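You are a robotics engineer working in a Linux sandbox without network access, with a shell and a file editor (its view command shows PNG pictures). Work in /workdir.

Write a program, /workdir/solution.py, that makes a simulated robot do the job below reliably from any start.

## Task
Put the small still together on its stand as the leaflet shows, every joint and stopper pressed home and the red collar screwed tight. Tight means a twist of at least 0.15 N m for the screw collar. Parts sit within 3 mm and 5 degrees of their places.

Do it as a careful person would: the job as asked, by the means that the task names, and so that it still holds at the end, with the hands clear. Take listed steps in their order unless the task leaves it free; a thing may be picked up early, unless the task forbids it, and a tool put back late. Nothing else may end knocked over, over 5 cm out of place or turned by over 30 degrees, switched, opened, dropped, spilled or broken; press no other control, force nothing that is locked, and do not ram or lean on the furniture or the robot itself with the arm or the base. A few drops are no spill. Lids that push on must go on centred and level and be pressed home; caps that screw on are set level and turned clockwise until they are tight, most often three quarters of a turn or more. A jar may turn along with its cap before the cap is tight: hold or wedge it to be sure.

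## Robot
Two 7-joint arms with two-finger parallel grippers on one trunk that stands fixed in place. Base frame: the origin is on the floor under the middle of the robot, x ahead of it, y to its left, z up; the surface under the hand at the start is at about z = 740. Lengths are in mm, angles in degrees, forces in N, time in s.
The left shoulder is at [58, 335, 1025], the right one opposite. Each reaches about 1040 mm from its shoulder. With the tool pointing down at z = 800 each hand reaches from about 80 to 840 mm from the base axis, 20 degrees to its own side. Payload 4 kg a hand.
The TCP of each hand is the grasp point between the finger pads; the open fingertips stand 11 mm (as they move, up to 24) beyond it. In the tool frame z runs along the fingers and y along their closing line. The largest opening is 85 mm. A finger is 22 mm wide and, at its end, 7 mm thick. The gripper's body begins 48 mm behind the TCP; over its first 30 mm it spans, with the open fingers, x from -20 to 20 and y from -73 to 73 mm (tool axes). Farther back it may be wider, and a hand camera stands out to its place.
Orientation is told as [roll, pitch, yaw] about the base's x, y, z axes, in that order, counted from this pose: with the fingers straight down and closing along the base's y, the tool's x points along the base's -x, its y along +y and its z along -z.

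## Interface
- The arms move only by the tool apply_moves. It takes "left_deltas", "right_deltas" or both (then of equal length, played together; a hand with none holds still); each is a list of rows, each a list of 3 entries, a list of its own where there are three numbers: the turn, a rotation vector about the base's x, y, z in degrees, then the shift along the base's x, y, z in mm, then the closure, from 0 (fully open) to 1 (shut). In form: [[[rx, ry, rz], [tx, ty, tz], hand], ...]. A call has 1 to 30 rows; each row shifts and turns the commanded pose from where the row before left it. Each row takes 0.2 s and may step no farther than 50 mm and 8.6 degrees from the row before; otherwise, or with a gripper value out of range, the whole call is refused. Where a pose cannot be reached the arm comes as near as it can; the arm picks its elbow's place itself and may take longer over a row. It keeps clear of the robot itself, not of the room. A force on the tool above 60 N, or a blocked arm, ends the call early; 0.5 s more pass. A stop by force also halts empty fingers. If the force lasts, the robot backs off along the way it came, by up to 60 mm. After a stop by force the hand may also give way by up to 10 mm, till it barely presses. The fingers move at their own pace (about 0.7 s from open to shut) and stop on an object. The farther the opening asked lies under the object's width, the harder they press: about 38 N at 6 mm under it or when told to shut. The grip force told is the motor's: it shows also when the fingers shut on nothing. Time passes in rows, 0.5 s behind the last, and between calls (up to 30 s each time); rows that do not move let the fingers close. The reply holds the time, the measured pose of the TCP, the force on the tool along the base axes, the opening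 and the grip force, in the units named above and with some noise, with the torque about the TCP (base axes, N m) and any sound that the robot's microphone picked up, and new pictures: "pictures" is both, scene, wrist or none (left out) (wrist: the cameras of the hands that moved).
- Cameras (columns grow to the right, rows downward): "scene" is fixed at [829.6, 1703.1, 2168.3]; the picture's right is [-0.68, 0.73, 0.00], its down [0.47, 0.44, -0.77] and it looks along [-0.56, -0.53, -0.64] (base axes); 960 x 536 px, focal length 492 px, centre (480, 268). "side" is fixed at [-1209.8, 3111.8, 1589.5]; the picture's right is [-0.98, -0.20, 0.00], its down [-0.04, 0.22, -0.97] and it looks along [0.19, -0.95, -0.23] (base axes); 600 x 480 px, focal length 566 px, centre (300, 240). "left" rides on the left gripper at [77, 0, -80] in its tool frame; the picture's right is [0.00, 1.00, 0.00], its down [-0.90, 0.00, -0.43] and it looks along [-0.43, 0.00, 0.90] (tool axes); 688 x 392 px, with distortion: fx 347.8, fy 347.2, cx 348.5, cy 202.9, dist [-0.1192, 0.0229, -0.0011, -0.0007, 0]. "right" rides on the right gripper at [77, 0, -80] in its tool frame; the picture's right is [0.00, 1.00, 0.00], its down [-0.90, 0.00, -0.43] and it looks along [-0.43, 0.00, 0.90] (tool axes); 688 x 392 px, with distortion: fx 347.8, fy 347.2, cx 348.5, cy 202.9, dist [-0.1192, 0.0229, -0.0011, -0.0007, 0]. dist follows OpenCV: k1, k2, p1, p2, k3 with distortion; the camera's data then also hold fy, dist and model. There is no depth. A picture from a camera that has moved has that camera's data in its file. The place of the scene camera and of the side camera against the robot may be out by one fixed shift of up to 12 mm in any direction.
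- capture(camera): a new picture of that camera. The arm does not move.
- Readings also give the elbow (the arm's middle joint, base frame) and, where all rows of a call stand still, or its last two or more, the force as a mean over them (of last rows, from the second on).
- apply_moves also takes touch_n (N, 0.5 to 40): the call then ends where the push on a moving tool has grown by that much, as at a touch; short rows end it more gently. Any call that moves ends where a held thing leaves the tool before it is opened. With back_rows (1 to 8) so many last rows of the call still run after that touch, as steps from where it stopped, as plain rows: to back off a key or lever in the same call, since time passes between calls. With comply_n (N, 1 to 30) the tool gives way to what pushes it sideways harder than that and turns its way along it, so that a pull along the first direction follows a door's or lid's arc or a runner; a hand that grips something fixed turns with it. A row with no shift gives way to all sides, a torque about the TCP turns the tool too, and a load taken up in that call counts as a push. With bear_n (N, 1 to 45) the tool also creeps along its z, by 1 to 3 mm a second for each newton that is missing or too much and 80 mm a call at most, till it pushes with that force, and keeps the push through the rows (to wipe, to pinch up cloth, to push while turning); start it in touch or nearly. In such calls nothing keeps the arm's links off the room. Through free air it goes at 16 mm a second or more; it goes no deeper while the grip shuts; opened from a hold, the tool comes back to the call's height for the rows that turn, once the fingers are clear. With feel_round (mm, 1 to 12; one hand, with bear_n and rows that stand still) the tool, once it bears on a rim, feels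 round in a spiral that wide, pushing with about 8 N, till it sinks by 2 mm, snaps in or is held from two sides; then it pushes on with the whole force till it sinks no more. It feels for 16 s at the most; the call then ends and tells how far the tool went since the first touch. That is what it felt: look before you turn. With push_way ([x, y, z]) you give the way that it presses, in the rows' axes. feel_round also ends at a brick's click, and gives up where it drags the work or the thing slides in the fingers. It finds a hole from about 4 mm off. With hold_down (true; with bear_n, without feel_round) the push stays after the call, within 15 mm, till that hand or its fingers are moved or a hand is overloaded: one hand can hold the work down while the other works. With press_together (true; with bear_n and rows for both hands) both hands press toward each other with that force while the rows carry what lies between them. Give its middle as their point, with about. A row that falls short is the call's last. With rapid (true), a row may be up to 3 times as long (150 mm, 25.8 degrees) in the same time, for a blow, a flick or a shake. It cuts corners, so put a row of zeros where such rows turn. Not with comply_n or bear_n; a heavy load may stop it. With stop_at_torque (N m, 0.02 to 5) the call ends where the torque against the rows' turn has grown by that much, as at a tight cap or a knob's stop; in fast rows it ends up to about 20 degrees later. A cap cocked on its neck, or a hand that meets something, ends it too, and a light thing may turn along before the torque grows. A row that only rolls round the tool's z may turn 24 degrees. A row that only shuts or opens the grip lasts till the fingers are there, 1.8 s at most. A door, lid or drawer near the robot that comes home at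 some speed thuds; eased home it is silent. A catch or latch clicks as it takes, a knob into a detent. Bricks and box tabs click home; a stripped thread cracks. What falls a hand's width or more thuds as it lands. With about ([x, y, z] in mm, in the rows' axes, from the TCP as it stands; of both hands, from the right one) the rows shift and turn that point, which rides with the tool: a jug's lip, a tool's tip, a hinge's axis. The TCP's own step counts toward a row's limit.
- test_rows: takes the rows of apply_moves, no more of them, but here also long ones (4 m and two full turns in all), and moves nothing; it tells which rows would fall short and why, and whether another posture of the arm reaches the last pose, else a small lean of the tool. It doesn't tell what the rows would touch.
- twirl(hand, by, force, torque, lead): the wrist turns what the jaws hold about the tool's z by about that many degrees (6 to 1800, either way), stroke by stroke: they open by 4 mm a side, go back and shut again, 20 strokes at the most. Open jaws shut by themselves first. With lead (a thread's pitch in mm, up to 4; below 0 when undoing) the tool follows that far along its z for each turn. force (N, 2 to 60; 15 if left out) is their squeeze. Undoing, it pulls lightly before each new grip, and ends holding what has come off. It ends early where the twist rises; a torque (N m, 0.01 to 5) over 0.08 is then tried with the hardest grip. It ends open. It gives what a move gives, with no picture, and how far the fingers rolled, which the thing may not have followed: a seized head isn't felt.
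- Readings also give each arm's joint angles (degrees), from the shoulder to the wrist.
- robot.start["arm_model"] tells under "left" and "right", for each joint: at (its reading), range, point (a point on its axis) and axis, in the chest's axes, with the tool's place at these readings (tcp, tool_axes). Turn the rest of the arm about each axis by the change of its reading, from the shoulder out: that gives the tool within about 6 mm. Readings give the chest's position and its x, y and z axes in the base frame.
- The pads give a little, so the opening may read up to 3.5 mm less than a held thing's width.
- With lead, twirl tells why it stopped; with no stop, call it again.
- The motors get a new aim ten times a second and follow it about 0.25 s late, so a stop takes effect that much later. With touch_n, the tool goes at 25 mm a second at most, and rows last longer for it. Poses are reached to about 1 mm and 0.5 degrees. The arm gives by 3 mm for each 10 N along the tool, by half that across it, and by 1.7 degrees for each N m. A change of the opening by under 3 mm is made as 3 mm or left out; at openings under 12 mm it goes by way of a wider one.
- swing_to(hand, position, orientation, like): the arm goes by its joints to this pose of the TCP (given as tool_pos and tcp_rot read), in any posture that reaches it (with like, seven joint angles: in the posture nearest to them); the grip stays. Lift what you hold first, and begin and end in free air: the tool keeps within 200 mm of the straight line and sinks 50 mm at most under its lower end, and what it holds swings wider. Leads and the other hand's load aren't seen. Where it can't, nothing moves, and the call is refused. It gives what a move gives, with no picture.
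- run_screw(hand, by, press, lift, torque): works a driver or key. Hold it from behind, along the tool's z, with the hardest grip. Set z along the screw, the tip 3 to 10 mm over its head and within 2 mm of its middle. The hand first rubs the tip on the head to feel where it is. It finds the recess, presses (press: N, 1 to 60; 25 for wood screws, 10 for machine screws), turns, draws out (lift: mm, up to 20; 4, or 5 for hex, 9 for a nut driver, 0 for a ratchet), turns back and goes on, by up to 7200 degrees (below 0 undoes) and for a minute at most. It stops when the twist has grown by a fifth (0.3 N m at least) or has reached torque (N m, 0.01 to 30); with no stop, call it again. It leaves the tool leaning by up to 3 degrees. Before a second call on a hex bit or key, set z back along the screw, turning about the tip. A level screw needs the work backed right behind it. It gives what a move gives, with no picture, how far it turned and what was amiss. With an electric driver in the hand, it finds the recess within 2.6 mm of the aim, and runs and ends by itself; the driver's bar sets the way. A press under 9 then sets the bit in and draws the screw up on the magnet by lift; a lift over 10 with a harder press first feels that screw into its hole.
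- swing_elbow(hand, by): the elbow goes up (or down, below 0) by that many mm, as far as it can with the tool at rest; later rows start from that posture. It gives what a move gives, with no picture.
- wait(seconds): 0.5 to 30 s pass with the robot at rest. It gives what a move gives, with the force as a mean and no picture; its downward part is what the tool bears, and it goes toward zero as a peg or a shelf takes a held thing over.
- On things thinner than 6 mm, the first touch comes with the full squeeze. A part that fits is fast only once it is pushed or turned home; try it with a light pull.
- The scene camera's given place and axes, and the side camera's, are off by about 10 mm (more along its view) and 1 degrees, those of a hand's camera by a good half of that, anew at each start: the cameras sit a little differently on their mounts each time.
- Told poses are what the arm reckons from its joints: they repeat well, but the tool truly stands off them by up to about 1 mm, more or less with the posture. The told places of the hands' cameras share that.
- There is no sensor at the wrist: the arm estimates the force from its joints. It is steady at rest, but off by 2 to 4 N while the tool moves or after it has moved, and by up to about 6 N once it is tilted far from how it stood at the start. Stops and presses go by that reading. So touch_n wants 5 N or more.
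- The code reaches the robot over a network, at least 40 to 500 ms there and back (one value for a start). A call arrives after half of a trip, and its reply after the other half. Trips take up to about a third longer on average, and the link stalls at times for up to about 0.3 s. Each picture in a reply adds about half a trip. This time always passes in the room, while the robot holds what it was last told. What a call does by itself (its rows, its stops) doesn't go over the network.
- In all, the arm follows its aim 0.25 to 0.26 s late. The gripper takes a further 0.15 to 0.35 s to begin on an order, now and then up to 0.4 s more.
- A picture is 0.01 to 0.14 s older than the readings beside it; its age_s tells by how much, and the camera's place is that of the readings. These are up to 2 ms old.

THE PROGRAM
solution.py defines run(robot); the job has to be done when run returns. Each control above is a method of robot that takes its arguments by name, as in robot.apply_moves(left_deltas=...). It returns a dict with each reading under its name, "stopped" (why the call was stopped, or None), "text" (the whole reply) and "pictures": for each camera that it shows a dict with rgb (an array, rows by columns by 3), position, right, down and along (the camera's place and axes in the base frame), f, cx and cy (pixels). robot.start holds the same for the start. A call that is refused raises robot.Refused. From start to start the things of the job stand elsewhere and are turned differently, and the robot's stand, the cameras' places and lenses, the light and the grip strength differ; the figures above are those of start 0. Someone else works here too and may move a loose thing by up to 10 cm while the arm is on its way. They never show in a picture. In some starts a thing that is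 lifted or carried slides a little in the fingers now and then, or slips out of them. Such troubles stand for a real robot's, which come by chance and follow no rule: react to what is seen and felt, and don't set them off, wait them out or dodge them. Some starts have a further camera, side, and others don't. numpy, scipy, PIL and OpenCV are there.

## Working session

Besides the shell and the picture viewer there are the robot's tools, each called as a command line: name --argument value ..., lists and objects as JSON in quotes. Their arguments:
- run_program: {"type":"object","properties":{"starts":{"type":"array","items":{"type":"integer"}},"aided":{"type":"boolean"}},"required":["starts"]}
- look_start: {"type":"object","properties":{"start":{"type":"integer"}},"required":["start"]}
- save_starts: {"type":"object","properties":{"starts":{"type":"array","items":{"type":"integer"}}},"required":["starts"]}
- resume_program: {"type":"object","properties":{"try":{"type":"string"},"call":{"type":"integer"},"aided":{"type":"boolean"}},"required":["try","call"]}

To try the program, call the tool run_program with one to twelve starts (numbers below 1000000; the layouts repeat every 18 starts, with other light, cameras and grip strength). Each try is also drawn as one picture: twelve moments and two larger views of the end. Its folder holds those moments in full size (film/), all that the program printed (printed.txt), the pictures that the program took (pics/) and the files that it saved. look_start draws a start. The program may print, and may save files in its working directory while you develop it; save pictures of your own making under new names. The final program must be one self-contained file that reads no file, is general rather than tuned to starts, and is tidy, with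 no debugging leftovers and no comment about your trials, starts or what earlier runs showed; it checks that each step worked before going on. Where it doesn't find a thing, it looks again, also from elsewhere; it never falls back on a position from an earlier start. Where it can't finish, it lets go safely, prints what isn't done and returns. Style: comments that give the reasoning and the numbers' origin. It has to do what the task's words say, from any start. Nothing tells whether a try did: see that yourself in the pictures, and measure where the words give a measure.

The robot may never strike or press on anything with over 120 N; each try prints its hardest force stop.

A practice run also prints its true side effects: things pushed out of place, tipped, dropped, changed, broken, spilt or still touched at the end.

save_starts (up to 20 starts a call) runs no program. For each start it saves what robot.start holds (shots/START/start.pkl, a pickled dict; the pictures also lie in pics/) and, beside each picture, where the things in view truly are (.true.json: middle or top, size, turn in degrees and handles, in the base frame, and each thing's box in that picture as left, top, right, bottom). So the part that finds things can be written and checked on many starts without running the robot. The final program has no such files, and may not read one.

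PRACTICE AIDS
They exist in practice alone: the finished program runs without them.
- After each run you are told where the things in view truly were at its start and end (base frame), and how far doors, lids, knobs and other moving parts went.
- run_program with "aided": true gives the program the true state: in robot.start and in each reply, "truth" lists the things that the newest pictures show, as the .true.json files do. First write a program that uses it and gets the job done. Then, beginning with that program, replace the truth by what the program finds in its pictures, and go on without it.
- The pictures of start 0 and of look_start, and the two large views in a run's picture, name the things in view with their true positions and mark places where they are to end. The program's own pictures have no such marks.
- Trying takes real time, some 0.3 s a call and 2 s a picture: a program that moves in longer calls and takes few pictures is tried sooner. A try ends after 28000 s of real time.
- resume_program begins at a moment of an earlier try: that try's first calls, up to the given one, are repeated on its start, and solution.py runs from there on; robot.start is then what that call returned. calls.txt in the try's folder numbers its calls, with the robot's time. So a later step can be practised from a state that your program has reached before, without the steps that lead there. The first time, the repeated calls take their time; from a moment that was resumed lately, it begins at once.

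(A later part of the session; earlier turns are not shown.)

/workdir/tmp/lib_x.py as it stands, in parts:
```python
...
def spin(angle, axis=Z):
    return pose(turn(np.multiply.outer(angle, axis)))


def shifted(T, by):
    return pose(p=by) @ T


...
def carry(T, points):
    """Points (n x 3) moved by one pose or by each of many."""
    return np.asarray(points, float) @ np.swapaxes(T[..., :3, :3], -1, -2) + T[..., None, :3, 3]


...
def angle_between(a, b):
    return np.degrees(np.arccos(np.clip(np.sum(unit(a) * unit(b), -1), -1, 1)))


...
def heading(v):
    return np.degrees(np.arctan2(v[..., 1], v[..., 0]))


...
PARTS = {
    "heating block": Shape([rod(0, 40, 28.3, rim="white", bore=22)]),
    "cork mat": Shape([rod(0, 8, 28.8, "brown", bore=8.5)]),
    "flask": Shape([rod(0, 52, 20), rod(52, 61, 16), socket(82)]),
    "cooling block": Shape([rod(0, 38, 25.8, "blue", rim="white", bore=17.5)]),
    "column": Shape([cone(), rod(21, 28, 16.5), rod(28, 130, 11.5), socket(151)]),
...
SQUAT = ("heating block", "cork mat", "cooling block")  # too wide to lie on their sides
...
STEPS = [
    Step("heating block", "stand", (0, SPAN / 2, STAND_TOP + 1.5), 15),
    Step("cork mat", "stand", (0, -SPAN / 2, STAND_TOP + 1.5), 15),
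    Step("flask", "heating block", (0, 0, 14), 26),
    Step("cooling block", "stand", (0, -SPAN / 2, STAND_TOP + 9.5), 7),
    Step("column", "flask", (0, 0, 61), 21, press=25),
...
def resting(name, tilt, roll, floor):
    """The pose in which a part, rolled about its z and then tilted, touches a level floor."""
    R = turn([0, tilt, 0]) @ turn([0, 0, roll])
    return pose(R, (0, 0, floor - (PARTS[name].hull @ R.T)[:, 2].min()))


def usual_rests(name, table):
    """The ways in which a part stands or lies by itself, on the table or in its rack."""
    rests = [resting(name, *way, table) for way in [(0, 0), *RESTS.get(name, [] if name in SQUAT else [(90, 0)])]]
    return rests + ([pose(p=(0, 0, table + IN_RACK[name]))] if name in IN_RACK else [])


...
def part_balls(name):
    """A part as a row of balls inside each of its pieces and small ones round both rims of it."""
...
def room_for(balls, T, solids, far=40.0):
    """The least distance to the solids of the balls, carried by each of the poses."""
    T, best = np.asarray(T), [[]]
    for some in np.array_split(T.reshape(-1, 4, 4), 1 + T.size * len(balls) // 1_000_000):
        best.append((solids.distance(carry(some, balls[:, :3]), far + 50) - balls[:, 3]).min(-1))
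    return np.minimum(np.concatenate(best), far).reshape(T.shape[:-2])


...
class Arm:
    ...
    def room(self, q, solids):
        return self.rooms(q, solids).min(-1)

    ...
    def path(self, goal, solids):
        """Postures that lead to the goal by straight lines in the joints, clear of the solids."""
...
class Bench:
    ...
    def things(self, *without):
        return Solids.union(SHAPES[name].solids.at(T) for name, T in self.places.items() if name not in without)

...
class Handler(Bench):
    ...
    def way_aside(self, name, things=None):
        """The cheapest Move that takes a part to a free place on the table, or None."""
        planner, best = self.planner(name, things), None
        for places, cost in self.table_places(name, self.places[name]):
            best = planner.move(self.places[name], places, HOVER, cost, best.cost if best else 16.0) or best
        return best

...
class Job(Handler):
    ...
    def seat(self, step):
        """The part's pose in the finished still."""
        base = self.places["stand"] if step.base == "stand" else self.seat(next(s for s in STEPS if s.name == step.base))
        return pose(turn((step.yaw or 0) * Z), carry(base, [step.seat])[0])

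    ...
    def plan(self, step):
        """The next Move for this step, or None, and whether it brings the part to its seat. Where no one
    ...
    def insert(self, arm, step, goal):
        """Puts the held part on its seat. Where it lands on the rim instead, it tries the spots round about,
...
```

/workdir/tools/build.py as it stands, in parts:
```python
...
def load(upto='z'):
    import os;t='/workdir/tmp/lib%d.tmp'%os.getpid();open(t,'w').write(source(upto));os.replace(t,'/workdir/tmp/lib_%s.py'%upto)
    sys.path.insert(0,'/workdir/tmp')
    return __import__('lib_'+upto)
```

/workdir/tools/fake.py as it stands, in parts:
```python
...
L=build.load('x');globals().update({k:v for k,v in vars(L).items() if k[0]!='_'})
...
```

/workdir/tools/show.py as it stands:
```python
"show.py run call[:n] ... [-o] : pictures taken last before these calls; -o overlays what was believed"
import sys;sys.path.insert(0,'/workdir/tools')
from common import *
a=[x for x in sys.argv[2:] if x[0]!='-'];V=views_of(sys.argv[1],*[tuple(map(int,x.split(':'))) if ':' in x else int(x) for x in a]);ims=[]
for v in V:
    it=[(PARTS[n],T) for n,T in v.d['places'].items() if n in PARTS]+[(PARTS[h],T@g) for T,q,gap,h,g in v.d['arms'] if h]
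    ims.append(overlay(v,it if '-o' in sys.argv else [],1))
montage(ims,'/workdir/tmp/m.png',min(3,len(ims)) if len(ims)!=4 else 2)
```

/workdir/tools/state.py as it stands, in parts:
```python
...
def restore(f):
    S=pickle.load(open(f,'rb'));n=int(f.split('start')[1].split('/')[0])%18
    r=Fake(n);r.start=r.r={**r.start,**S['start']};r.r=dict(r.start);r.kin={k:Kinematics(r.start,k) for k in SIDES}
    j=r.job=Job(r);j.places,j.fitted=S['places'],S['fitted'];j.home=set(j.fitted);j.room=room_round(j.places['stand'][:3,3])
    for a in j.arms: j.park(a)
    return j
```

run_program --starts '[91,92,93,94,96,97,98,99,101,102,105,107]' --aided true

```text
start 91: the program ran to its end; ended at 2092 s after 918 calls; force stops 0; side effects: none; picture: runs/021_start91/film.png
truly, at the start (base frame, mm): heating block middle [613.0, 579.0, 760.0], turned -149.0 degrees; boiling flask middle [480.0, 345.0, 781.0], turned 82.0 degrees; copper gauze roll middle [681.0, 293.0, 788.0], turned -92.0 degrees; lagging sleeve middle [465.0, 196.0, 772.0], turned -40.0 degrees; cork mat middle [520.0, -166.0, 744.0], turned -37.0 degrees; cooling block middle [505.0, -28.0, 759.0], turned 15.0 degrees; graduated receiver middle [703.0, -63.0, 774.0], turned -144.0 degrees; sealing bush middle [629.0, -227.0, 773.0], turned -92.0 degrees; fractionating column middle [806.0, 400.0, 755.0], turned -77.0 degrees; vent adaptor middle [756.0, -171.0, 751.0], turned -137.0 degrees; coil condenser middle [657.0, -456.0, 753.0], turned -118.0 degrees; drying tube middle [526.0, -372.0, 751.0], turned 16.0 degrees; vent plug middle [533.0, -190.0, 757.0], turned -109.0 degrees; still bridge middle [465.0, 497.0, 752.0], turned 16.0 degrees; screw collar middle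 [627.0, -277.0, 777.0], turned -92.0 degrees; joint stopper middle [518.0, 85.0, 751.0], turned 169.0 degrees
truly, at the end (base frame, mm): heating block middle [595.0, 122.0, 782.0], turned -149.0 degrees; boiling flask middle [595.0, 122.0, 817.0], turned 81.0 degrees; copper gauze roll middle [596.0, 121.0, 910.0], turned -133.0 degrees; lagging sleeve middle [595.0, 119.0, 897.0], turned -42.0 degrees; cork mat middle [596.0, 2.0, 766.0], turned -36.0 degrees; cooling block middle [595.0, 2.0, 789.0], turned 19.0 degrees; graduated receiver middle [595.0, 2.0, 818.0], turned -127.0 degrees; sealing bush middle [629.0, -227.0, 773.0], turned -92.0 degrees; stem thermometer middle [626.0, -327.0, 796.0], turned -92.0 degrees; fractionating column middle [594.0, 121.0, 913.0], turned 89.0 degrees; vent adaptor middle [595.0, -20.0, 861.0], turned -92.0 degrees; coil condenser middle [603.0, 1.0, 926.0], turned -92.0 degrees; drying tube middle [595.0, -44.0, 907.0], turned -109.0 degrees; vent plug middle [713.0, 136.0, 751.0], turned -114.0 degrees; still bridge middle [596.0, 60.0, 1000.0], turned -88.0 degrees; screw collar middle [627.0, -277.0, 777.0], turned -92.0 degrees
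Stopped, since no way was found to take the plug. Not done: plug, bush, stopper, collar, thermometer, setting the still true.
cpu 180 calls 918 fitted 12

start 92: the program ran to its end; ended at 2087 s after 938 calls; force stops 0; side effects: none; picture: runs/021_start92/film.png
truly, at the start (base frame, mm): heating block middle [354.0, 195.0, 760.0], turned 7.0 degrees; boiling flask middle [722.0, 237.0, 781.0], turned -114.0 degrees; copper gauze roll middle [625.0, 314.0, 788.0], turned -85.0 degrees; lagging sleeve middle [492.0, 446.0, 772.0], turned 140.0 degrees; cork mat middle [415.0, -121.0, 744.0], turned 146.0 degrees; cooling block middle [439.0, -2.0, 759.0], turned 50.0 degrees; graduated receiver middle [834.0, -290.0, 774.0], turned 176.0 degrees; sealing bush middle [632.0, -274.0, 773.0], turned -93.0 degrees; stem thermometer middle [627.0, -374.0, 796.0], turned -93.0 degrees; fractionating column middle [542.0, 324.0, 755.0], turned 81.0 degrees; vent adaptor middle [652.0, -73.0, 751.0], turned 145.0 degrees; coil condenser middle [386.0, -281.0, 753.0], turned -104.0 degrees; drying tube middle [562.0, -389.0, 751.0], turned -71.0 degrees; vent plug middle [612.0, 30.0, 749.0], turned -17.0 degrees; still bridge middle [332.0, 314.0, 752.0], turned -169.0 degrees; screw collar middle [630.0, -324.0, 777.0], turned -93.0 degrees
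truly, at the end (base frame, mm): heating block middle [545.0, 72.0, 782.0], turned 7.0 degrees; boiling flask middle [545.0, 72.0, 817.0], turned -114.0 degrees; copper gauze roll middle [546.0, 70.0, 910.0], turned -92.0 degrees; lagging sleeve middle [545.0, 71.0, 897.0], turned 141.0 degrees; cork mat middle [545.0, -48.0, 766.0], turned 147.0 degrees; cooling block middle [545.0, -47.0, 789.0], turned 58.0 degrees; graduated receiver middle [545.0, -48.0, 818.0], turned -79.0 degrees; fractionating column middle [546.0, 71.0, 913.0], turned -136.0 degrees; vent adaptor middle [545.0, -70.0, 861.0], turned -89.0 degrees; coil condenser middle [552.0, -49.0, 926.0], turned -89.0 degrees; drying tube middle [546.0, -94.0, 907.0], turned -67.0 degrees; vent plug middle [546.0, -95.0, 943.0], turned -116.0 degrees; still bridge middle [545.0, 10.0, 1000.0], turned -90.0 degrees; screw collar middle [546.0, 70.0, 1041.0], turned -174.0 degrees; joint stopper middle [545.0, -50.0, 1017.0], turned -127.0 degrees
The still is built.
cpu 159 calls 937 fitted 17

start 93: the program ran to its end; ended at 2115 s after 928 calls; force stops 0; side effects: none; picture: runs/021_start93/film.png
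truly, at the start (base frame, mm): heating block middle [458.0, 127.0, 760.0], turned 80.0 degrees; boiling flask middle [488.0, 243.0, 781.0], turned 94.0 degrees; copper gauze roll middle [655.0, 257.0, 788.0], turned -90.0 degrees; lagging sleeve middle [583.0, 105.0, 772.0], turned -85.0 degrees; cork mat middle [781.0, -581.0, 744.0], turned 11.0 degrees; cooling block middle [449.0, -509.0, 759.0], turned -69.0 degrees; graduated receiver middle [573.0, -423.0, 774.0], turned -127.0 degrees; sealing bush middle [650.0, -376.0, 773.0], turned -94.0 degrees; fractionating column middle [713.0, 420.0, 755.0], turned -23.0 degrees; vent adaptor middle [618.0, -578.0, 751.0], turned 65.0 degrees; coil condenser middle [384.0, -161.0, 753.0], turned 100.0 degrees; drying tube middle [614.0, -156.0, 751.0], turned -112.0 degrees; vent plug middle [581.0, -329.0, 749.0], turned -66.0 degrees; still bridge middle [803.0, 232.0, 752.0], turned -108.0 degrees; screw collar middle [646.0, -426.0, 777.0], turned -94.0 degrees; joint stopper middle [719.0, 6.0, 751.0], turned 88.0 degrees
truly, at the end (base frame, mm): heating block middle [545.0, -28.0, 782.0], turned 80.0 degrees; boiling flask middle [545.0, -28.0, 817.0], turned 96.0 degrees; lagging sleeve middle [544.0, -29.0, 897.0], turned -88.0 degrees; cork mat middle [545.0, -148.0, 766.0], turned 16.0 degrees; cooling block middle [545.0, -148.0, 789.0], turned -62.0 degrees; graduated receiver middle [545.0, -148.0, 818.0], turned -36.0 degrees; stem thermometer middle [546.0, -30.0, 1055.0], turned -110.0 degrees; fractionating column middle [545.0, -29.0, 913.0], turned 107.0 degrees; vent adaptor middle [545.0, -170.0, 861.0], turned -90.0 degrees; coil condenser middle [552.0, -149.0, 926.0], turned -91.0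 degrees; drying tube middle [545.0, -194.0, 907.0], turned -88.0 degrees; vent plug middle [545.0, -194.0, 943.0], turned -111.0 degrees; still bridge middle [545.0, -90.0, 1000.0], turned -90.0 degrees; screw collar middle [545.0, -30.0, 1041.0], turned -172.0 degrees; joint stopper middle [546.0, -150.0, 1017.0], turned 119.0 degrees
The still is built.
cpu 124 calls 927 fitted 17

start 94: the program ran to its end; ended at 2038 s after 990 calls; force stops 0; side effects: none; picture: runs/021_start94/film.png
truly, at the start (base frame, mm): heating block middle [387.0, 31.0, 760.0], turned -122.0 degrees; boiling flask middle [465.0, 537.0, 781.0], turned -180.0 degrees; copper gauze roll middle [677.0, 380.0, 788.0], turned -92.0 degrees; lagging sleeve middle [678.0, 571.0, 772.0], turned 132.0 degrees; cork mat middle [486.0, -349.0, 744.0], turned 73.0 degrees; cooling block middle [695.0, 11.0, 759.0], turned 13.0 degrees; graduated receiver middle [687.0, -419.0, 774.0], turned -130.0 degrees; sealing bush middle [627.0, -206.0, 773.0], turned -92.0 degrees; stem thermometer middle [624.0, -306.0, 796.0], turned -92.0 degrees; fractionating column middle [526.0, 460.0, 755.0], turned -177.0 degrees; vent adaptor middle [668.0, 119.0, 751.0], turned -137.0 degrees; coil condenser middle [733.0, -194.0, 794.0], turned 133.0 degrees; drying tube middle [531.0, -216.0, 751.0], turned 4.0 degrees; vent plug middle [617.0, 41.0, 749.0], turned 137.0 degrees; still bridge middle [409.0, 164.0, 752.0], turned 167.0 degrees; screw collar middle [625.0, -256.0, 777.0], turned -92.0 degrees
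truly, at the end (base frame, mm): heating block middle [545.0, 122.0, 782.0], turned -123.0 degrees; boiling flask middle [546.0, 122.0, 817.0], turned -180.0 degrees; lagging sleeve middle [546.0, 121.0, 897.0], turned 136.0 degrees; cork mat middle [545.0, 2.0, 766.0], turned 74.0 degrees; cooling block middle [545.0, 2.0, 789.0], turned 16.0 degrees; graduated receiver middle [546.0, 2.0, 818.0], turned 5.0 degrees; stem thermometer middle [546.0, 119.0, 1055.0], turned -92.0 degrees; fractionating column middle [546.0, 121.0, 913.0], turned 85.0 degrees; vent adaptor middle [546.0, -20.0, 861.0], turned -89.0 degrees; coil condenser middle [553.0, 1.0, 926.0], turned -89.0 degrees; drying tube middle [547.0, -44.0, 907.0], turned -91.0 degrees; vent plug middle [547.0, -44.0, 943.0], turned -101.0 degrees; still bridge middle [546.0, 60.0, 1000.0], turned -90.0 degrees; screw collar middle [546.0, 120.0, 1041.0], turned -159.0 degrees; joint stopper middle [545.0, 0.0, 1017.0], turned -162.0 degrees
The still is built.
cpu 154 calls 989 fitted 17

start 96: the program ran to its end; ended at 2271 s after 969 calls; force stops 0; side effects: none; picture: runs/021_start96/film.png
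truly, at the start (base frame, mm): heating block middle [435.0, 56.0, 760.0], turned -132.0 degrees; boiling flask middle [513.0, 307.0, 781.0], turned 18.0 degrees; copper gauze roll middle [700.0, 372.0, 788.0], turned -80.0 degrees; lagging sleeve middle [806.0, 398.0, 772.0], turned 159.0 degrees; cork mat middle [519.0, -190.0, 744.0], turned 59.0 degrees; cooling block middle [433.0, -52.0, 759.0], turned -12.0 degrees; graduated receiver middle [478.0, -416.0, 774.0], turned 100.0 degrees; sealing bush middle [681.0, -199.0, 773.0], turned -84.0 degrees; stem thermometer middle [691.0, -298.0, 796.0], turned -84.0 degrees; fractionating column middle [649.0, 220.0, 755.0], turned -57.0 degrees; vent adaptor middle [633.0, -439.0, 751.0], turned -138.0 degrees; coil condenser middle [462.0, -274.0, 753.0], turned 143.0 degrees; drying tube middle [460.0, -176.0, 751.0], turned 39.0 degrees; vent plug middle [659.0, 3.0, 749.0], turned -165.0 degrees; still bridge middle [430.0, 189.0, 752.0], turned 148.0 degrees; screw collar middle [686.0, -248.0, 777.0], turned -84.0 degrees
truly, at the end (base frame, mm): heating block middle [595.0, 122.0, 782.0], turned -132.0 degrees; boiling flask middle [595.0, 122.0, 817.0], turned 18.0 degrees; copper gauze roll middle [595.0, 119.0, 910.0], turned -87.0 degrees; lagging sleeve middle [595.0, 121.0, 897.0], turned 160.0 degrees; cork mat middle [595.0, 3.0, 766.0], turned 61.0 degrees; cooling block middle [595.0, 2.0, 789.0], turned -10.0 degrees; graduated receiver middle [595.0, 2.0, 818.0], turned 177.0 degrees; stem thermometer middle [595.0, 120.0, 1055.0], turned -85.0 degrees; fractionating column middle [595.0, 121.0, 913.0], turned 96.0 degrees; vent adaptor middle [595.0, -20.0, 861.0], turned -89.0 degrees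; coil condenser middle [602.0, 1.0, 926.0], turned -89.0 degrees; drying tube middle [596.0, -44.0, 907.0], turned -99.0 degrees; vent plug middle [595.0, -44.0, 943.0], turned -117.0 degrees; still bridge middle [595.0, 60.0, 1000.0], turned -90.0 degrees; screw collar middle [595.0, 120.0, 1041.0], turned -138.0 degrees; joint stopper middle [595.0, 0.0, 1017.0], turned -164.0 degrees
The still is built.
cpu 137 calls 966 fitted 17

start 97: the program ran to its end; ended at 2157 s after 1000 calls; force stops 0; side effects: none; picture: runs/021_start97/film.png
truly, at the start (base frame, mm): heating block middle [739.0, 147.0, 760.0], turned 57.0 degrees; boiling flask middle [568.0, 512.0, 781.0], turned 12.0 degrees; copper gauze roll middle [747.0, 432.0, 788.0], turned -98.0 degrees; lagging sleeve middle [517.0, 146.0, 772.0], turned -7.0 degrees; cork mat middle [412.0, -215.0, 744.0], turned 58.0 degrees; cooling block middle [439.0, -377.0, 759.0], turned -12.0 degrees; graduated receiver middle [582.0, -161.0, 774.0], turned 36.0 degrees; sealing bush middle [672.0, -248.0, 773.0], turned -93.0 degrees; stem thermometer middle [667.0, -348.0, 796.0], turned -93.0 degrees; fractionating column middle [597.0, 350.0, 755.0], turned -138.0 degrees; vent adaptor middle [514.0, -79.0, 751.0], turned 85.0 degrees; coil condenser middle [881.0, -243.0, 753.0], turned -124.0 degrees; drying tube middle [499.0, -349.0, 751.0], turned 45.0 degrees; vent plug middle [512.0, -10.0, 749.0], turned -19.0 degrees; still bridge middle [727.0, -3.0, 752.0], turned -105.0 degrees; screw collar middle [670.0, -298.0, 777.0], turned -93.0 degrees
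truly, at the end (base frame, mm): heating block middle [595.0, 123.0, 782.0], turned 59.0 degrees; boiling flask middle [595.0, 122.0, 817.0], turned 12.0 degrees; copper gauze roll middle [596.0, 120.0, 910.0], turned -83.0 degrees; lagging sleeve middle [595.0, 121.0, 897.0], turned -12.0 degrees; cork mat middle [595.0, 2.0, 766.0], turned 59.0 degrees; cooling block middle [595.0, 3.0, 789.0], turned -6.0 degrees; graduated receiver middle [595.0, 2.0, 818.0], turned 125.0 degrees; stem thermometer middle [595.0, 120.0, 1055.0], turned -94.0 degrees; fractionating column middle [595.0, 121.0, 913.0], turned 90.0 degrees; vent adaptor middle [596.0, -20.0, 861.0], turned -89.0 degrees; coil condenser middle [603.0, 1.0, 926.0], turned -87.0 degrees; drying tube middle [596.0, -44.0, 907.0], turned -106.0 degrees; vent plug middle [596.0, -44.0, 943.0], turned -101.0 degrees; still bridge middle [595.0, 60.0, 1000.0], turned -90.0 degrees; screw collar middle [595.0, 120.0, 1041.0], turned -138.0 degrees; joint stopper middle [595.0, 0.0, 1017.0], turned -95.0 degrees
The still is built.
cpu 148 calls 997 fitted 17

start 98: the program ran to its end; ended at 2041 s after 993 calls; force stops 0; side effects: none; picture: runs/021_start98/film.png
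truly, at the start (base frame, mm): heating block middle [460.0, -107.0, 760.0], turned -153.0 degrees; boiling flask middle [732.0, 297.0, 781.0], turned -15.0 degrees; copper gauze roll middle [630.0, 375.0, 788.0], turned -89.0 degrees; lagging sleeve middle [499.0, 426.0, 772.0], turned -96.0 degrees; cork mat middle [405.0, -275.0, 744.0], turned -23.0 degrees; cooling block middle [823.0, -439.0, 759.0], turned -80.0 degrees; graduated receiver middle [672.0, -451.0, 774.0], turned -113.0 degrees; sealing bush middle [602.0, -276.0, 773.0], turned -90.0 degrees; stem thermometer middle [602.0, -376.0, 796.0], turned -90.0 degrees; fractionating column middle [803.0, 355.0, 755.0], turned -92.0 degrees; vent adaptor middle [510.0, -447.0, 751.0], turned -107.0 degrees; coil condenser middle [555.0, -197.0, 794.0], turned 80.0 degrees; drying tube middle [625.0, -91.0, 751.0], turned -115.0 degrees; vent plug middle [402.0, -297.0, 757.0], turned 79.0 degrees; still bridge middle [455.0, 137.0, 752.0], turned -120.0 degrees; screw collar middle [602.0, -326.0, 777.0], turned -90.0 degrees
truly, at the end (base frame, mm): heating block middle [545.0, 72.0, 782.0], turned -155.0 degrees; boiling flask middle [545.0, 72.0, 817.0], turned -15.0 degrees; lagging sleeve middle [545.0, 71.0, 897.0], turned -95.0 degrees; cork mat middle [545.0, -48.0, 766.0], turned -23.0 degrees; cooling block middle [545.0, -47.0, 789.0], turned -71.0 degrees; graduated receiver middle [545.0, -47.0, 818.0], turned 11.0 degrees; stem thermometer middle [544.0, 69.0, 1055.0], turned -105.0 degrees; fractionating column middle [545.0, 71.0, 913.0], turned 75.0 degrees; vent adaptor middle [546.0, -69.0, 861.0], turned -89.0 degrees; coil condenser middle [552.0, -49.0, 926.0], turned -89.0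 degrees; drying tube middle [546.0, -93.0, 907.0], turned -105.0 degrees; vent plug middle [546.0, -94.0, 943.0], turned -120.0 degrees; still bridge middle [545.0, 10.0, 1000.0], turned -90.0 degrees; screw collar middle [545.0, 70.0, 1041.0], turned 179.0 degrees; joint stopper middle [546.0, -50.0, 1017.0], turned 127.0 degrees
The still is built.
cpu 142 calls 989 fitted 17

start 99: the program ran to its end; ended at 1949 s after 940 calls; force stops 0; side effects: none; picture: runs/021_start99/film.png
truly, at the start (base frame, mm): heating block middle [468.0, 146.0, 760.0], turned -39.0 degrees; boiling flask middle [554.0, 156.0, 781.0], turned 75.0 degrees; copper gauze roll middle [725.0, 324.0, 788.0], turned -94.0 degrees; lagging sleeve middle [668.0, 466.0, 772.0], turned -169.0 degrees; cork mat middle [545.0, -301.0, 744.0], turned 98.0 degrees; cooling block middle [451.0, -47.0, 759.0], turned 42.0 degrees; graduated receiver middle [431.0, -290.0, 774.0], turned -69.0 degrees; sealing bush middle [669.0, -332.0, 773.0], turned -90.0 degrees; stem thermometer middle [669.0, -432.0, 796.0], turned -90.0 degrees; fractionating column middle [426.0, 328.0, 755.0], turned 8.0 degrees; vent adaptor middle [647.0, -149.0, 770.0], turned -125.0 degrees; coil condenser middle [764.0, -130.0, 753.0], turned 6.0 degrees; drying tube middle [496.0, -297.0, 751.0], turned -111.0 degrees; vent plug middle [509.0, -15.0, 749.0], turned -101.0 degrees; still bridge middle [718.0, 63.0, 752.0], turned 1.0 degrees; screw collar middle [669.0, -382.0, 777.0], turned -90.0 degrees
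truly, at the end (base frame, mm): heating block middle [595.0, 22.0, 782.0], turned -39.0 degrees; boiling flask middle [595.0, 22.0, 817.0], turned 75.0 degrees; copper gauze roll middle [596.0, 22.0, 910.0], turned -102.0 degrees; lagging sleeve middle [595.0, 21.0, 897.0], turned -174.0 degrees; cork mat middle [595.0, -97.0, 766.0], turned 99.0 degrees; cooling block middle [595.0, -97.0, 789.0], turned 43.0 degrees; graduated receiver middle [595.0, -98.0, 818.0], turned -70.0 degrees; stem thermometer middle [596.0, 20.0, 1055.0], turned -135.0 degrees; fractionating column middle [596.0, 21.0, 913.0], turned -165.0 degrees; vent adaptor middle [595.0, -120.0, 861.0], turned -90.0 degrees; coil condenser middle [602.0, -99.0, 926.0], turned -89.0 degrees; drying tube middle [595.0, -144.0, 907.0], turned -102.0 degrees; vent plug middle [595.0, -145.0, 943.0], turned 46.0 degrees; still bridge middle [595.0, -40.0, 1000.0], turned -90.0 degrees; screw collar middle [596.0, 20.0, 1041.0], turned 171.0 degrees; joint stopper middle [595.0, -100.0, 1017.0], turned -114.0 degrees
The still is built.
cpu 134 calls 937 fitted 17

start 101: the program ran to its end; ended at 2091 s after 980 calls; force stops 0; side effects: none; picture: runs/021_start101/film.png
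truly, at the start (base frame, mm): heating block middle [502.0, -45.0, 760.0], turned 27.0 degrees; boiling flask middle [502.0, 88.0, 781.0], turned -63.0 degrees; copper gauze roll middle [718.0, 286.0, 788.0], turned -88.0 degrees; lagging sleeve middle [488.0, 333.0, 772.0], turned -40.0 degrees; cork mat middle [379.0, -83.0, 744.0], turned -172.0 degrees; cooling block middle [512.0, -273.0, 759.0], turned 178.0 degrees; graduated receiver middle [589.0, -416.0, 774.0], turned 66.0 degrees; sealing bush middle [693.0, -342.0, 773.0], turned -85.0 degrees; stem thermometer middle [701.0, -442.0, 796.0], turned -85.0 degrees; fractionating column middle [766.0, 438.0, 755.0], turned -17.0 degrees; vent adaptor middle [745.0, -66.0, 751.0], turned -105.0 degrees; coil condenser middle [686.0, -176.0, 753.0], turned -62.0 degrees; drying tube middle [768.0, -163.0, 751.0], turned 130.0 degrees; vent plug middle [661.0, -398.0, 749.0], turned 178.0 degrees; still bridge middle [594.0, 278.0, 752.0], turned 89.0 degrees; screw collar middle [697.0, -392.0, 777.0], turned -85.0 degrees
truly, at the end (base frame, mm): heating block middle [595.0, 22.0, 782.0], turned 27.0 degrees; boiling flask middle [595.0, 22.0, 817.0], turned -63.0 degrees; lagging sleeve middle [596.0, 20.0, 897.0], turned -45.0 degrees; cork mat middle [595.0, -98.0, 766.0], turned -170.0 degrees; cooling block middle [595.0, -97.0, 789.0], turned -180.0 degrees; graduated receiver middle [595.0, -98.0, 818.0], turned 159.0 degrees; stem thermometer middle [596.0, 20.0, 1055.0], turned -88.0 degrees; fractionating column middle [595.0, 21.0, 913.0], turned 165.0 degrees; vent adaptor middle [596.0, -120.0, 861.0], turned -88.0 degrees; coil condenser middle [602.0, -99.0, 926.0], turned -87.0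 degrees; drying tube middle [597.0, -144.0, 907.0], turned -134.0 degrees; vent plug middle [597.0, -144.0, 943.0], turned -71.0 degrees; still bridge middle [596.0, -40.0, 1000.0], turned -90.0 degrees; screw collar middle [595.0, 20.0, 1041.0], turned -147.0 degrees; joint stopper middle [596.0, -100.0, 1017.0], turned 122.0 degrees
The still is built.
cpu 128 calls 978 fitted 17

start 102: the program ran to its end; ended at 2207 s after 994 calls; force stops 0; side effects: none; picture: runs/021_start102/film.png
truly, at the start (base frame, mm): heating block middle [736.0, 47.0, 760.0], turned -170.0 degrees; boiling flask middle [626.0, 184.0, 781.0], turned 4.0 degrees; copper gauze roll middle [718.0, 314.0, 788.0], turned -82.0 degrees; lagging sleeve middle [371.0, 109.0, 772.0], turned -156.0 degrees; cork mat middle [674.0, -79.0, 744.0], turned 75.0 degrees; cooling block middle [431.0, -238.0, 759.0], turned -56.0 degrees; graduated receiver middle [890.0, -291.0, 774.0], turned -44.0 degrees; sealing bush middle [681.0, -340.0, 773.0], turned -91.0 degrees; stem thermometer middle [679.0, -440.0, 796.0], turned -91.0 degrees; fractionating column middle [390.0, 297.0, 755.0], turned -81.0 degrees; vent adaptor middle [368.0, -396.0, 751.0], turned -118.0 degrees; coil condenser middle [563.0, -488.0, 753.0], turned -85.0 degrees; drying tube middle [571.0, -222.0, 751.0], turned 106.0 degrees; vent plug middle [560.0, -347.0, 749.0], turned -63.0 degrees; still bridge middle [514.0, 426.0, 752.0], turned 68.0 degrees; screw collar middle [680.0, -390.0, 777.0], turned -91.0 degrees
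truly, at the end (base frame, mm): heating block middle [595.0, 23.0, 782.0], turned -169.0 degrees; boiling flask middle [595.0, 22.0, 817.0], turned 4.0 degrees; copper gauze roll middle [597.0, 21.0, 910.0], turned -67.0 degrees; lagging sleeve middle [596.0, 21.0, 897.0], turned 173.0 degrees; cork mat middle [596.0, -98.0, 766.0], turned 75.0 degrees; cooling block middle [595.0, -97.0, 789.0], turned -53.0 degrees; graduated receiver middle [596.0, -98.0, 818.0], turned 76.0 degrees; stem thermometer middle [596.0, 20.0, 1055.0], turned -31.0 degrees; fractionating column middle [596.0, 21.0, 913.0], turned 99.0 degrees; vent adaptor middle [595.0, -120.0, 861.0], turned -91.0 degrees; coil condenser middle [603.0, -99.0, 926.0], turned -89.0 degrees; drying tube middle [595.0, -144.0, 907.0], turned -124.0 degrees; vent plug middle [595.0, -144.0, 943.0], turned -94.0 degrees; still bridge middle [596.0, -40.0, 1000.0], turned -90.0 degrees; screw collar middle [596.0, 20.0, 1041.0], turned -162.0 degrees; joint stopper middle [596.0, -100.0, 1017.0], turned -93.0 degrees
The still is built.
cpu 134 calls 994 fitted 17

start 105: the program ran to its end; ended at 2306 s after 1090 calls; force stops 0; side effects: none; picture: runs/021_start105/film.png
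truly, at the start (base frame, mm): heating block middle [405.0, 356.0, 760.0], turned 74.0 degrees; boiling flask middle [733.0, 7.0, 781.0], turned 82.0 degrees; copper gauze roll middle [705.0, 307.0, 788.0], turned -90.0 degrees; lagging sleeve middle [791.0, 211.0, 772.0], turned -176.0 degrees; cork mat middle [416.0, -111.0, 744.0], turned -118.0 degrees; cooling block middle [439.0, -509.0, 759.0], turned 57.0 degrees; graduated receiver middle [696.0, -147.0, 774.0], turned -121.0 degrees; sealing bush middle [664.0, -319.0, 773.0], turned -92.0 degrees; stem thermometer middle [660.0, -418.0, 796.0], turned -92.0 degrees; fractionating column middle [531.0, 123.0, 755.0], turned -170.0 degrees; vent adaptor middle [436.0, -361.0, 751.0], turned -75.0 degrees; coil condenser middle [771.0, -83.0, 753.0], turned -57.0 degrees; drying tube middle [559.0, -245.0, 751.0], turned -168.0 degrees; vent plug middle [792.0, -317.0, 749.0], turned 172.0 degrees; still bridge middle [538.0, 288.0, 752.0], turned 166.0 degrees; screw collar middle [662.0, -368.0, 777.0], turned -92.0 degrees
truly, at the end (base frame, mm): heating block middle [595.0, 22.0, 782.0], turned 76.0 degrees; boiling flask middle [595.0, 22.0, 817.0], turned 80.0 degrees; copper gauze roll middle [594.0, 20.0, 910.0], turned -105.0 degrees; lagging sleeve middle [595.0, 21.0, 897.0], turned -180.0 degrees; cork mat middle [595.0, -98.0, 766.0], turned -75.0 degrees; cooling block middle [595.0, -98.0, 789.0], turned 61.0 degrees; graduated receiver middle [595.0, -98.0, 818.0], turned -40.0 degrees; stem thermometer middle [596.0, 19.0, 1055.0], turned -107.0 degrees; fractionating column middle [596.0, 21.0, 913.0], turned -76.0 degrees; vent adaptor middle [594.0, -120.0, 861.0], turned -91.0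 degrees; coil condenser middle [602.0, -99.0, 926.0], turned -89.0 degrees; drying tube middle [594.0, -144.0, 907.0], turned -108.0 degrees; vent plug middle [594.0, -144.0, 943.0], turned -120.0 degrees; still bridge middle [595.0, -40.0, 1000.0], turned -90.0 degrees; screw collar middle [596.0, 20.0, 1041.0], turned 144.0 degrees; joint stopper middle [595.0, -100.0, 1017.0], turned 141.0 degrees
The still is built.
cpu 148 calls 1083 fitted 17

start 107: the program ran to its end; ended at 2395 s after 1117 calls; force stops 0; side effects: none; picture: runs/021_start107/film.png
truly, at the start (base frame, mm): heating block middle [658.0, 494.0, 760.0], turned -119.0 degrees; boiling flask middle [540.0, 362.0, 781.0], turned -87.0 degrees; copper gauze roll middle [754.0, 446.0, 788.0], turned -88.0 degrees; lagging sleeve middle [925.0, 481.0, 772.0], turned 152.0 degrees; cork mat middle [775.0, 56.0, 744.0], turned -107.0 degrees; cooling block middle [477.0, 20.0, 759.0], turned -178.0 degrees; graduated receiver middle [876.0, -380.0, 774.0], turned -154.0 degrees; sealing bush middle [722.0, -174.0, 773.0], turned -89.0 degrees; stem thermometer middle [723.0, -274.0, 796.0], turned -89.0 degrees; fractionating column middle [621.0, 289.0, 755.0], turned 25.0 degrees; vent adaptor middle [498.0, -279.0, 751.0], turned 66.0 degrees; coil condenser middle [721.0, -382.0, 753.0], turned -100.0 degrees; drying tube middle [568.0, -331.0, 751.0], turned -91.0 degrees; vent plug middle [754.0, 138.0, 749.0], turned -37.0 degrees; still bridge middle [769.0, 380.0, 777.0], turned -6.0 degrees; screw collar middle [723.0, -224.0, 777.0], turned -89.0 degrees
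truly, at the end (base frame, mm): heating block middle [645.0, 173.0, 782.0], turned -118.0 degrees; boiling flask middle [645.0, 172.0, 817.0], turned -87.0 degrees; lagging sleeve middle [645.0, 170.0, 897.0], turned 153.0 degrees; cork mat middle [645.0, 53.0, 766.0], turned -106.0 degrees; cooling block middle [645.0, 53.0, 789.0], turned -173.0 degrees; graduated receiver middle [645.0, 52.0, 818.0], turned -62.0 degrees; stem thermometer middle [645.0, 169.0, 1055.0], turned -44.0 degrees; fractionating column middle [645.0, 171.0, 913.0], turned -148.0 degrees; vent adaptor middle [646.0, 31.0, 861.0], turned -88.0 degrees; coil condenser middle [652.0, 51.0, 926.0], turned -88.0 degrees; drying tube middle [647.0, 6.0, 907.0], turned -91.0 degrees; vent plug middle [647.0, 6.0, 943.0], turned -132.0 degrees; still bridge middle [645.0, 110.0, 1000.0], turned -90.0 degrees; screw collar middle [645.0, 170.0, 1041.0], turned -114.0 degrees; joint stopper middle [645.0, 50.0, 1017.0], turned -82.0 degrees
The still is built.
cpu 138 calls 1116 fitted 17
```

```bash
cd /workdir; grep -H '!!' runs/021_*/say.txt | cut -c9-150; echo; awk '/^[0-9]+ bridge (left|right) True/{p=1} p' runs/021_start91/say.txt | cut -c1-200; grep -n "plug" runs/021_start91/say.txt | head -8 | cut -c1-200
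```

```text
_start101/say.txt:761 !! the stopper isn't where it was @1508
_start102/say.txt:174 !! the cooling block isn't where it was @366
_start105/say.txt:108 !! the fingers didn't get hold of the cork mat @236
_start105/say.txt:585 !! the drying tube isn't where it was @1189
_start107/say.txt:534 !! the drying tube isn't where it was @1082
_start91/say.txt:573 !! the sleeve isn't where it was @1256
_start91/say.txt:752 !! the bridge isn't where it was @1661
_start91/say.txt:813 !! the plug slipped out of the fingers @1795
_start91/say.txt:861 !! no way was found to take the plug @1923
_start91/say.txt:871 !! no way was found to take the plug @1953
_start91/say.txt:883 !! no way was found to take the plug @1986
_start91/say.txt:893 !! no way was found to take the plug @2017
_start91/say.txt:905 !! no way was found to take the plug @2053
_start91/say.txt:916 !! no way was found to take the plug @2083
_start97/say.txt:77 !! the heating block isn't where it was @179

733 bridge left True 0.57 [595.1 1.7 959.5] 90.00 tilts 6.69 3.69 @1619
737  seen 0.32 [[0 -0.7 -1 ]] err[1 -4.7 -0.8] t3
752 inspect ['bridge'] bridge [439 305 777] t3 err[0.5 0.6 0.2] t3 missing [] @1661
752 !! the bridge isn't where it was @1661
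752 bridge left True 0.78 [595.1 1.7 959.5] 90.00 tilts 6.69 3.69 @1661
758  seen 0.49 [[0 0.1 -1.4]] err[0.4 0.7 -1.2] t3
760  seen 0.45 [[0 -0.1 -1.5]] err[0.4 0.6 -1.3] t3
762  grip 13.30 12.00 [1 0.5 0.8]
775  tower 0.54 -92.17 0.56 err[-1.3 -0.5 -1.3] t0
775  mouth 0.67 [-0.2 -0.6 0.7]
775  mouth 0.57 [-0.2 -0.3 -0.4]
775  held 0.42 [0 -0.4 -1 -1.2 -0.7 -0.4] 0.45 [0.1 -1.2 -1 -0.8 -0.5 -0.5]
775  -> 0.46 err[1.3 0.1 -1 ] t1
781  low -1.36 [3.3 1 -2.5]
785  low 19.57 [0.3 0.4 0.1]
790  low 11.07 [1.2 -0.4 -1.1]
791  low 0.77 [1.2 0.1 0.9]
797  note heard: snap
798  press -0.2:5 -0.4:9 -0.5:12 -0.6:16 -0.8:19 -1.4:22 -1.2:1 [1.3 1.4]
801 plug right True 6.51 [595.1 -43.3 930 ] 60.00 tilts 15.00 90.00 @1762
806  seen 0.76 [[2.2 2.2 -0.5]] err[-0.8 -0.8 -0.7] t90
808  seen 0.81 [[0.1 -0.1 -0.5]] err[-0.7 -1 -0.8] t90
810  grip 16.00 17.60 [1.6 0.5 1.8]
813  note heard: thud | stopped (right hand): the held thing left the tool; the commanded pose is now the measured one
813 !! the plug slipped out of the fingers @1795
851 take_stock [] plug [713 136 743] t1 err[0.3 0 -7.7] t180 missing [] @1887
861 inspect ['plug'] plug [713 136 751] t176 err[0.2 0.4 -0.2] t180 missing [] @1923
861 !! no way was found to take the plug @1923
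871 inspect ['plug'] plug [713 137 751] t178 err[0.1 0.7 -0.3] t180 missing [] @1953
871 !! no way was found to take the plug @1953
883 inspect ['plug'] plug [713 136 751] t178 err[0.2 0.5 -0.1] t180 missing [] @1986
883 !! no way was found to take the plug @1986
893 inspect ['plug'] plug [713 137 751] t178 err[0.1 0.8 0.2] t180 missing [] @2017
893 !! no way was found to take the plug @2017
905 inspect ['plug'] plug [713 137 751] t176 err[0.3 0.8 -0.2] t180 missing [] @2053
905 !! no way was found to take the plug @2053
916 inspect ['plug'] plug [713 137 751] t177 err[0.2 0.6 -0.4] t180 missing [] @2083
916 !! no way was found to take the plug @2083
26:125 aside plug right 2.38 [409.7 -285.6 748.7] @320
188:801 plug right True 6.51 [595.1 -43.3 930 ] 60.00 tilts 15.00 90.00 @1762
193:813 !! the plug slipped out of the fingers @1795
194:851 take_stock [] plug [713 136 743] t1 err[0.3 0 -7.7] t180 missing [] @1887
195:861 inspect ['plug'] plug [713 136 751] t176 err[0.2 0.4 -0.2] t180 missing [] @1923
196:861 !! no way was found to take the plug @1923
197:871 inspect ['plug'] plug [713 137 751] t178 err[0.1 0.7 -0.3] t180 missing [] @1953
198:871 !! no way was found to take the plug @1953
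```

```bash
cd /workdir && cat tools/state.py; ls runs/021_start91/s08*.pkl; python tools/show.py 021_start91 861:3 -o
```

```text
import sys;sys.path.insert(0,'/workdir/tools')
from fake import *
def restore(f):
    S=pickle.load(open(f,'rb'));n=int(f.split('start')[1].split('/')[0])%18
    r=Fake(n);r.start=r.r={**r.start,**S['start']};r.r=dict(r.start);r.kin={k:Kinematics(r.start,k) for k in SIDES}
    j=r.job=Job(r);j.places,j.fitted=S['places'],S['fitted'];j.home=set(j.fitted);j.room=room_round(j.places['stand'][:3,3])
    for a in j.arms: j.park(a)
    return j
runs/021_start91/s0801.pkl
runs/021_start91/s0813.pkl
runs/021_start91/s0861.pkl
runs/021_start91/s0871.pkl
runs/021_start91/s0883.pkl
runs/021_start91/s0893.pkl
```

View /workdir/tmp/m.png

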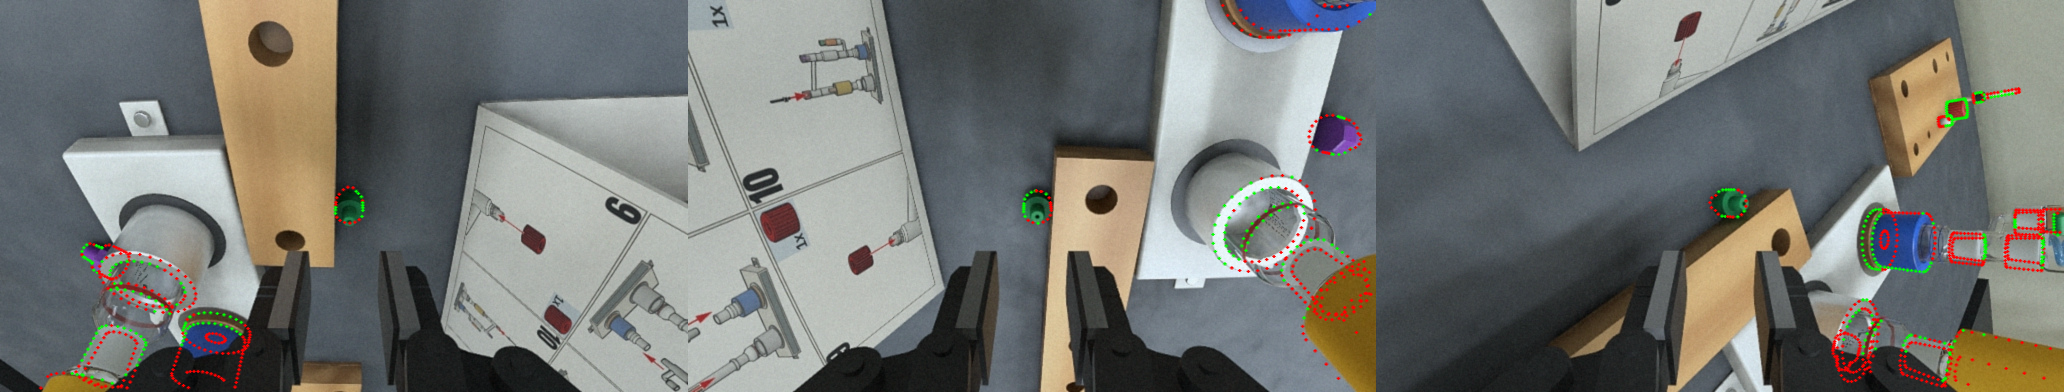

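```bash
cd /workdir && sed -n '/^def usual_rests/,/^def search/p' src/e_vision.py src/c_shapes.py | head -70; cat > tmp/t23.py <<'E'
import sys;sys.path.insert(0,'/workdir/tools')
from state import *
L.say=lambda *a:None
j=restore('runs/021_start91/s0861.pkl');t=time.time()
m=j.way_aside('plug');print(m and (m.cost,m.arm.side),time.time()-t)
m=j.plan([s for s in STEPS if s.name=='plug'][0]);print(m[0] and m[0].cost,m[1],time.time()-t)
E
timeout 300 python tmp/t23.py
```

```text
def usual_rests(name, table):
    """The ways in which a part stands or lies by itself, on the table or in its rack."""
    rests = [resting(name, *way, table) for way in [(0, 0), *RESTS.get(name, [] if name in SQUAT else [(90, 0)])]]
    return rests + ([pose(p=(0, 0, table + IN_RACK[name]))] if name in IN_RACK else [])


def odd_rests(name, table):
    """All other ways, in steps that the edge fit can bridge: leaning, or up on something."""
    rolls = np.arange(0, 360, 30.0) if name in BRANCHED else [0.0]
    return [resting(name, tilt, roll, table + up)
            for tilt in np.arange(0, 181, 15.0) for roll in (rolls if 0 < tilt < 180 else [0.0]) for up in (0, 8, 16, 24)]


def colour_match(shape, T, views):
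    """For each pose, the share of its probes that show their colour in the views."""
    points = carry(T, [p for p, colour in shape.probes if colour in COLOURS])
    bits = np.array([COLOURS.index(colour) for _, colour in shape.probes if colour in COLOURS])
    yes, known = np.zeros((2, len(T)))
    for view in views:
        pixels, inside, _ = view.project(points)
        u, v = np.moveaxis(np.round(pixels * inside[..., None]).astype(int), -1, 0)
        inside &= ~view.blind[v, u]
        yes += (inside * (view.classes[v, u] >> bits & 1)).sum(1)
        known += inside.sum(1)
    return yes / (known + 1)


def search(shape, volume, rests, sure, screens=None, taken=Solids(), yaws=np.arange(0, 360, 5.0), most=24):
None 1.24033522605896
None True 4.419599533081055
```

```bash
cd /workdir && cat > tmp/t24.py <<'E'
import sys;sys.path.insert(0,'/workdir/tools')
from state import *
import glob,collections
L.say=lambda *a:None
half=int(sys.argv[1]);rng=np.random.default_rng(half);res=collections.defaultdict(list);t0=time.time()
runs=sorted(glob.glob('runs/021_*'))[half::2]
for run in runs:
    j=restore(sorted(glob.glob(run+'/s*.pkl'))[0]);base=dict(j.places)
    for k,st in enumerate(STEPS):
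        name=st.name
        if name in SQUAT and rng.random()<0.5: continue
        j.places=dict(base);j.fitted=[s.name for s in STEPS[:k]]
        for s in STEPS[:k]: j.places[s.name]=j.seat(s)
        rests=usual_rests(name,j.table);rests=[r for r in rests[1:] if r[2,2]<0.9] or rests[:1]
        if name in ('plug','stopper','collar') and rng.random()<0.3: rests=[resting(name,180,0,j.table)]
        rest=rests[rng.integers(len(rests))];rest=shifted(rest,-carry(rest,[PARTS[name].middle])[0]*(1,1,0))
        others=j.things(name);balls=part_balls(name)
        for _ in range(50):
            fx=['stand','long rack','wide rack'][rng.integers(3)];F=j.places[fx];hx,hy={'stand':(50,125),'long rack':(28,140),'wide rack':(58,125)}[fx]
            side=rng.choice([-1,-1,1]);p=carry(F,[(side*(hx+90),rng.uniform(-hy,hy),0)])[0]*(1,1,0);d=-side*F[:3,0]
            par=rng.random()<0.5
            a=heading(F[:3,1])-heading(rest[:3,2])+180*rng.integers(2) if par else rng.uniform(0,360)
            T=shifted(spin(a)@rest,p+np.outer(np.arange(0,100,0.5),d));room=room_for(balls,T,others)
            if room[0]>5 and room.min()<0.5: break
        T=T[np.argmax(room<0.5)-1];j.places[name]=T
        m=j.way_aside(name);res[name].append((bool(m),par,fx,run[-3:],int(angle_between(T[:3,2],Z)),T))
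pickle.dump(dict(res),open('tmp/t24_%s_%d.pkl'%(sys.argv[2],half),'wb'));print(time.time()-t0)
E
cat > tmp/t25.py <<'E'
import pickle,sys
A=[pickle.load(open('tmp/t24_%s_%d.pkl'%(sys.argv[1],h),'rb')) for h in (0,1)];tot=[0,0]
for n in A[0]:
    R=A[0][n]+A[1].get(n,[]);tot[0]+=sum(r[0] for r in R);tot[1]+=len(R)
    print('%-14s %d/%d'%(n,sum(r[0] for r in R),len(R)),' '.join('%s%s'%('P' if r[1] else 'r',r[2][0]) for r in R if not r[0]))
print(tot)
E
(timeout 570 python tmp/t24.py 0 a & timeout 570 python tmp/t24.py 1 a; wait); python tmp/t25.py a
```

```text
108.97138833999634
160.35967874526978
heating block  6/6 
cork mat       10/10 
flask          12/12 
column         12/12 
receiver       6/12 Pw rw Pl Pw Pl Pw
gauze          8/12 Pw Ps Pl Pl
adaptor        10/12 rs rs
sleeve         11/12 Pw
condenser      12/12 
drying tube    10/12 Pl Pl
bridge         12/12 
plug           2/12 rw rl rs rs rw rw Pl Pw Pw Pw
bush           2/12 rw Pl rw rs Ps rw rs Ps rl Ps
stopper        5/12 Pl rw Ps Ps Pw rl Ps
collar         6/12 Pl rl Pw Pl Pw Pw
thermometer    6/12 Pl Ps Pw Pw Pl Pw
cooling block  5/5 
[135, 189]
```

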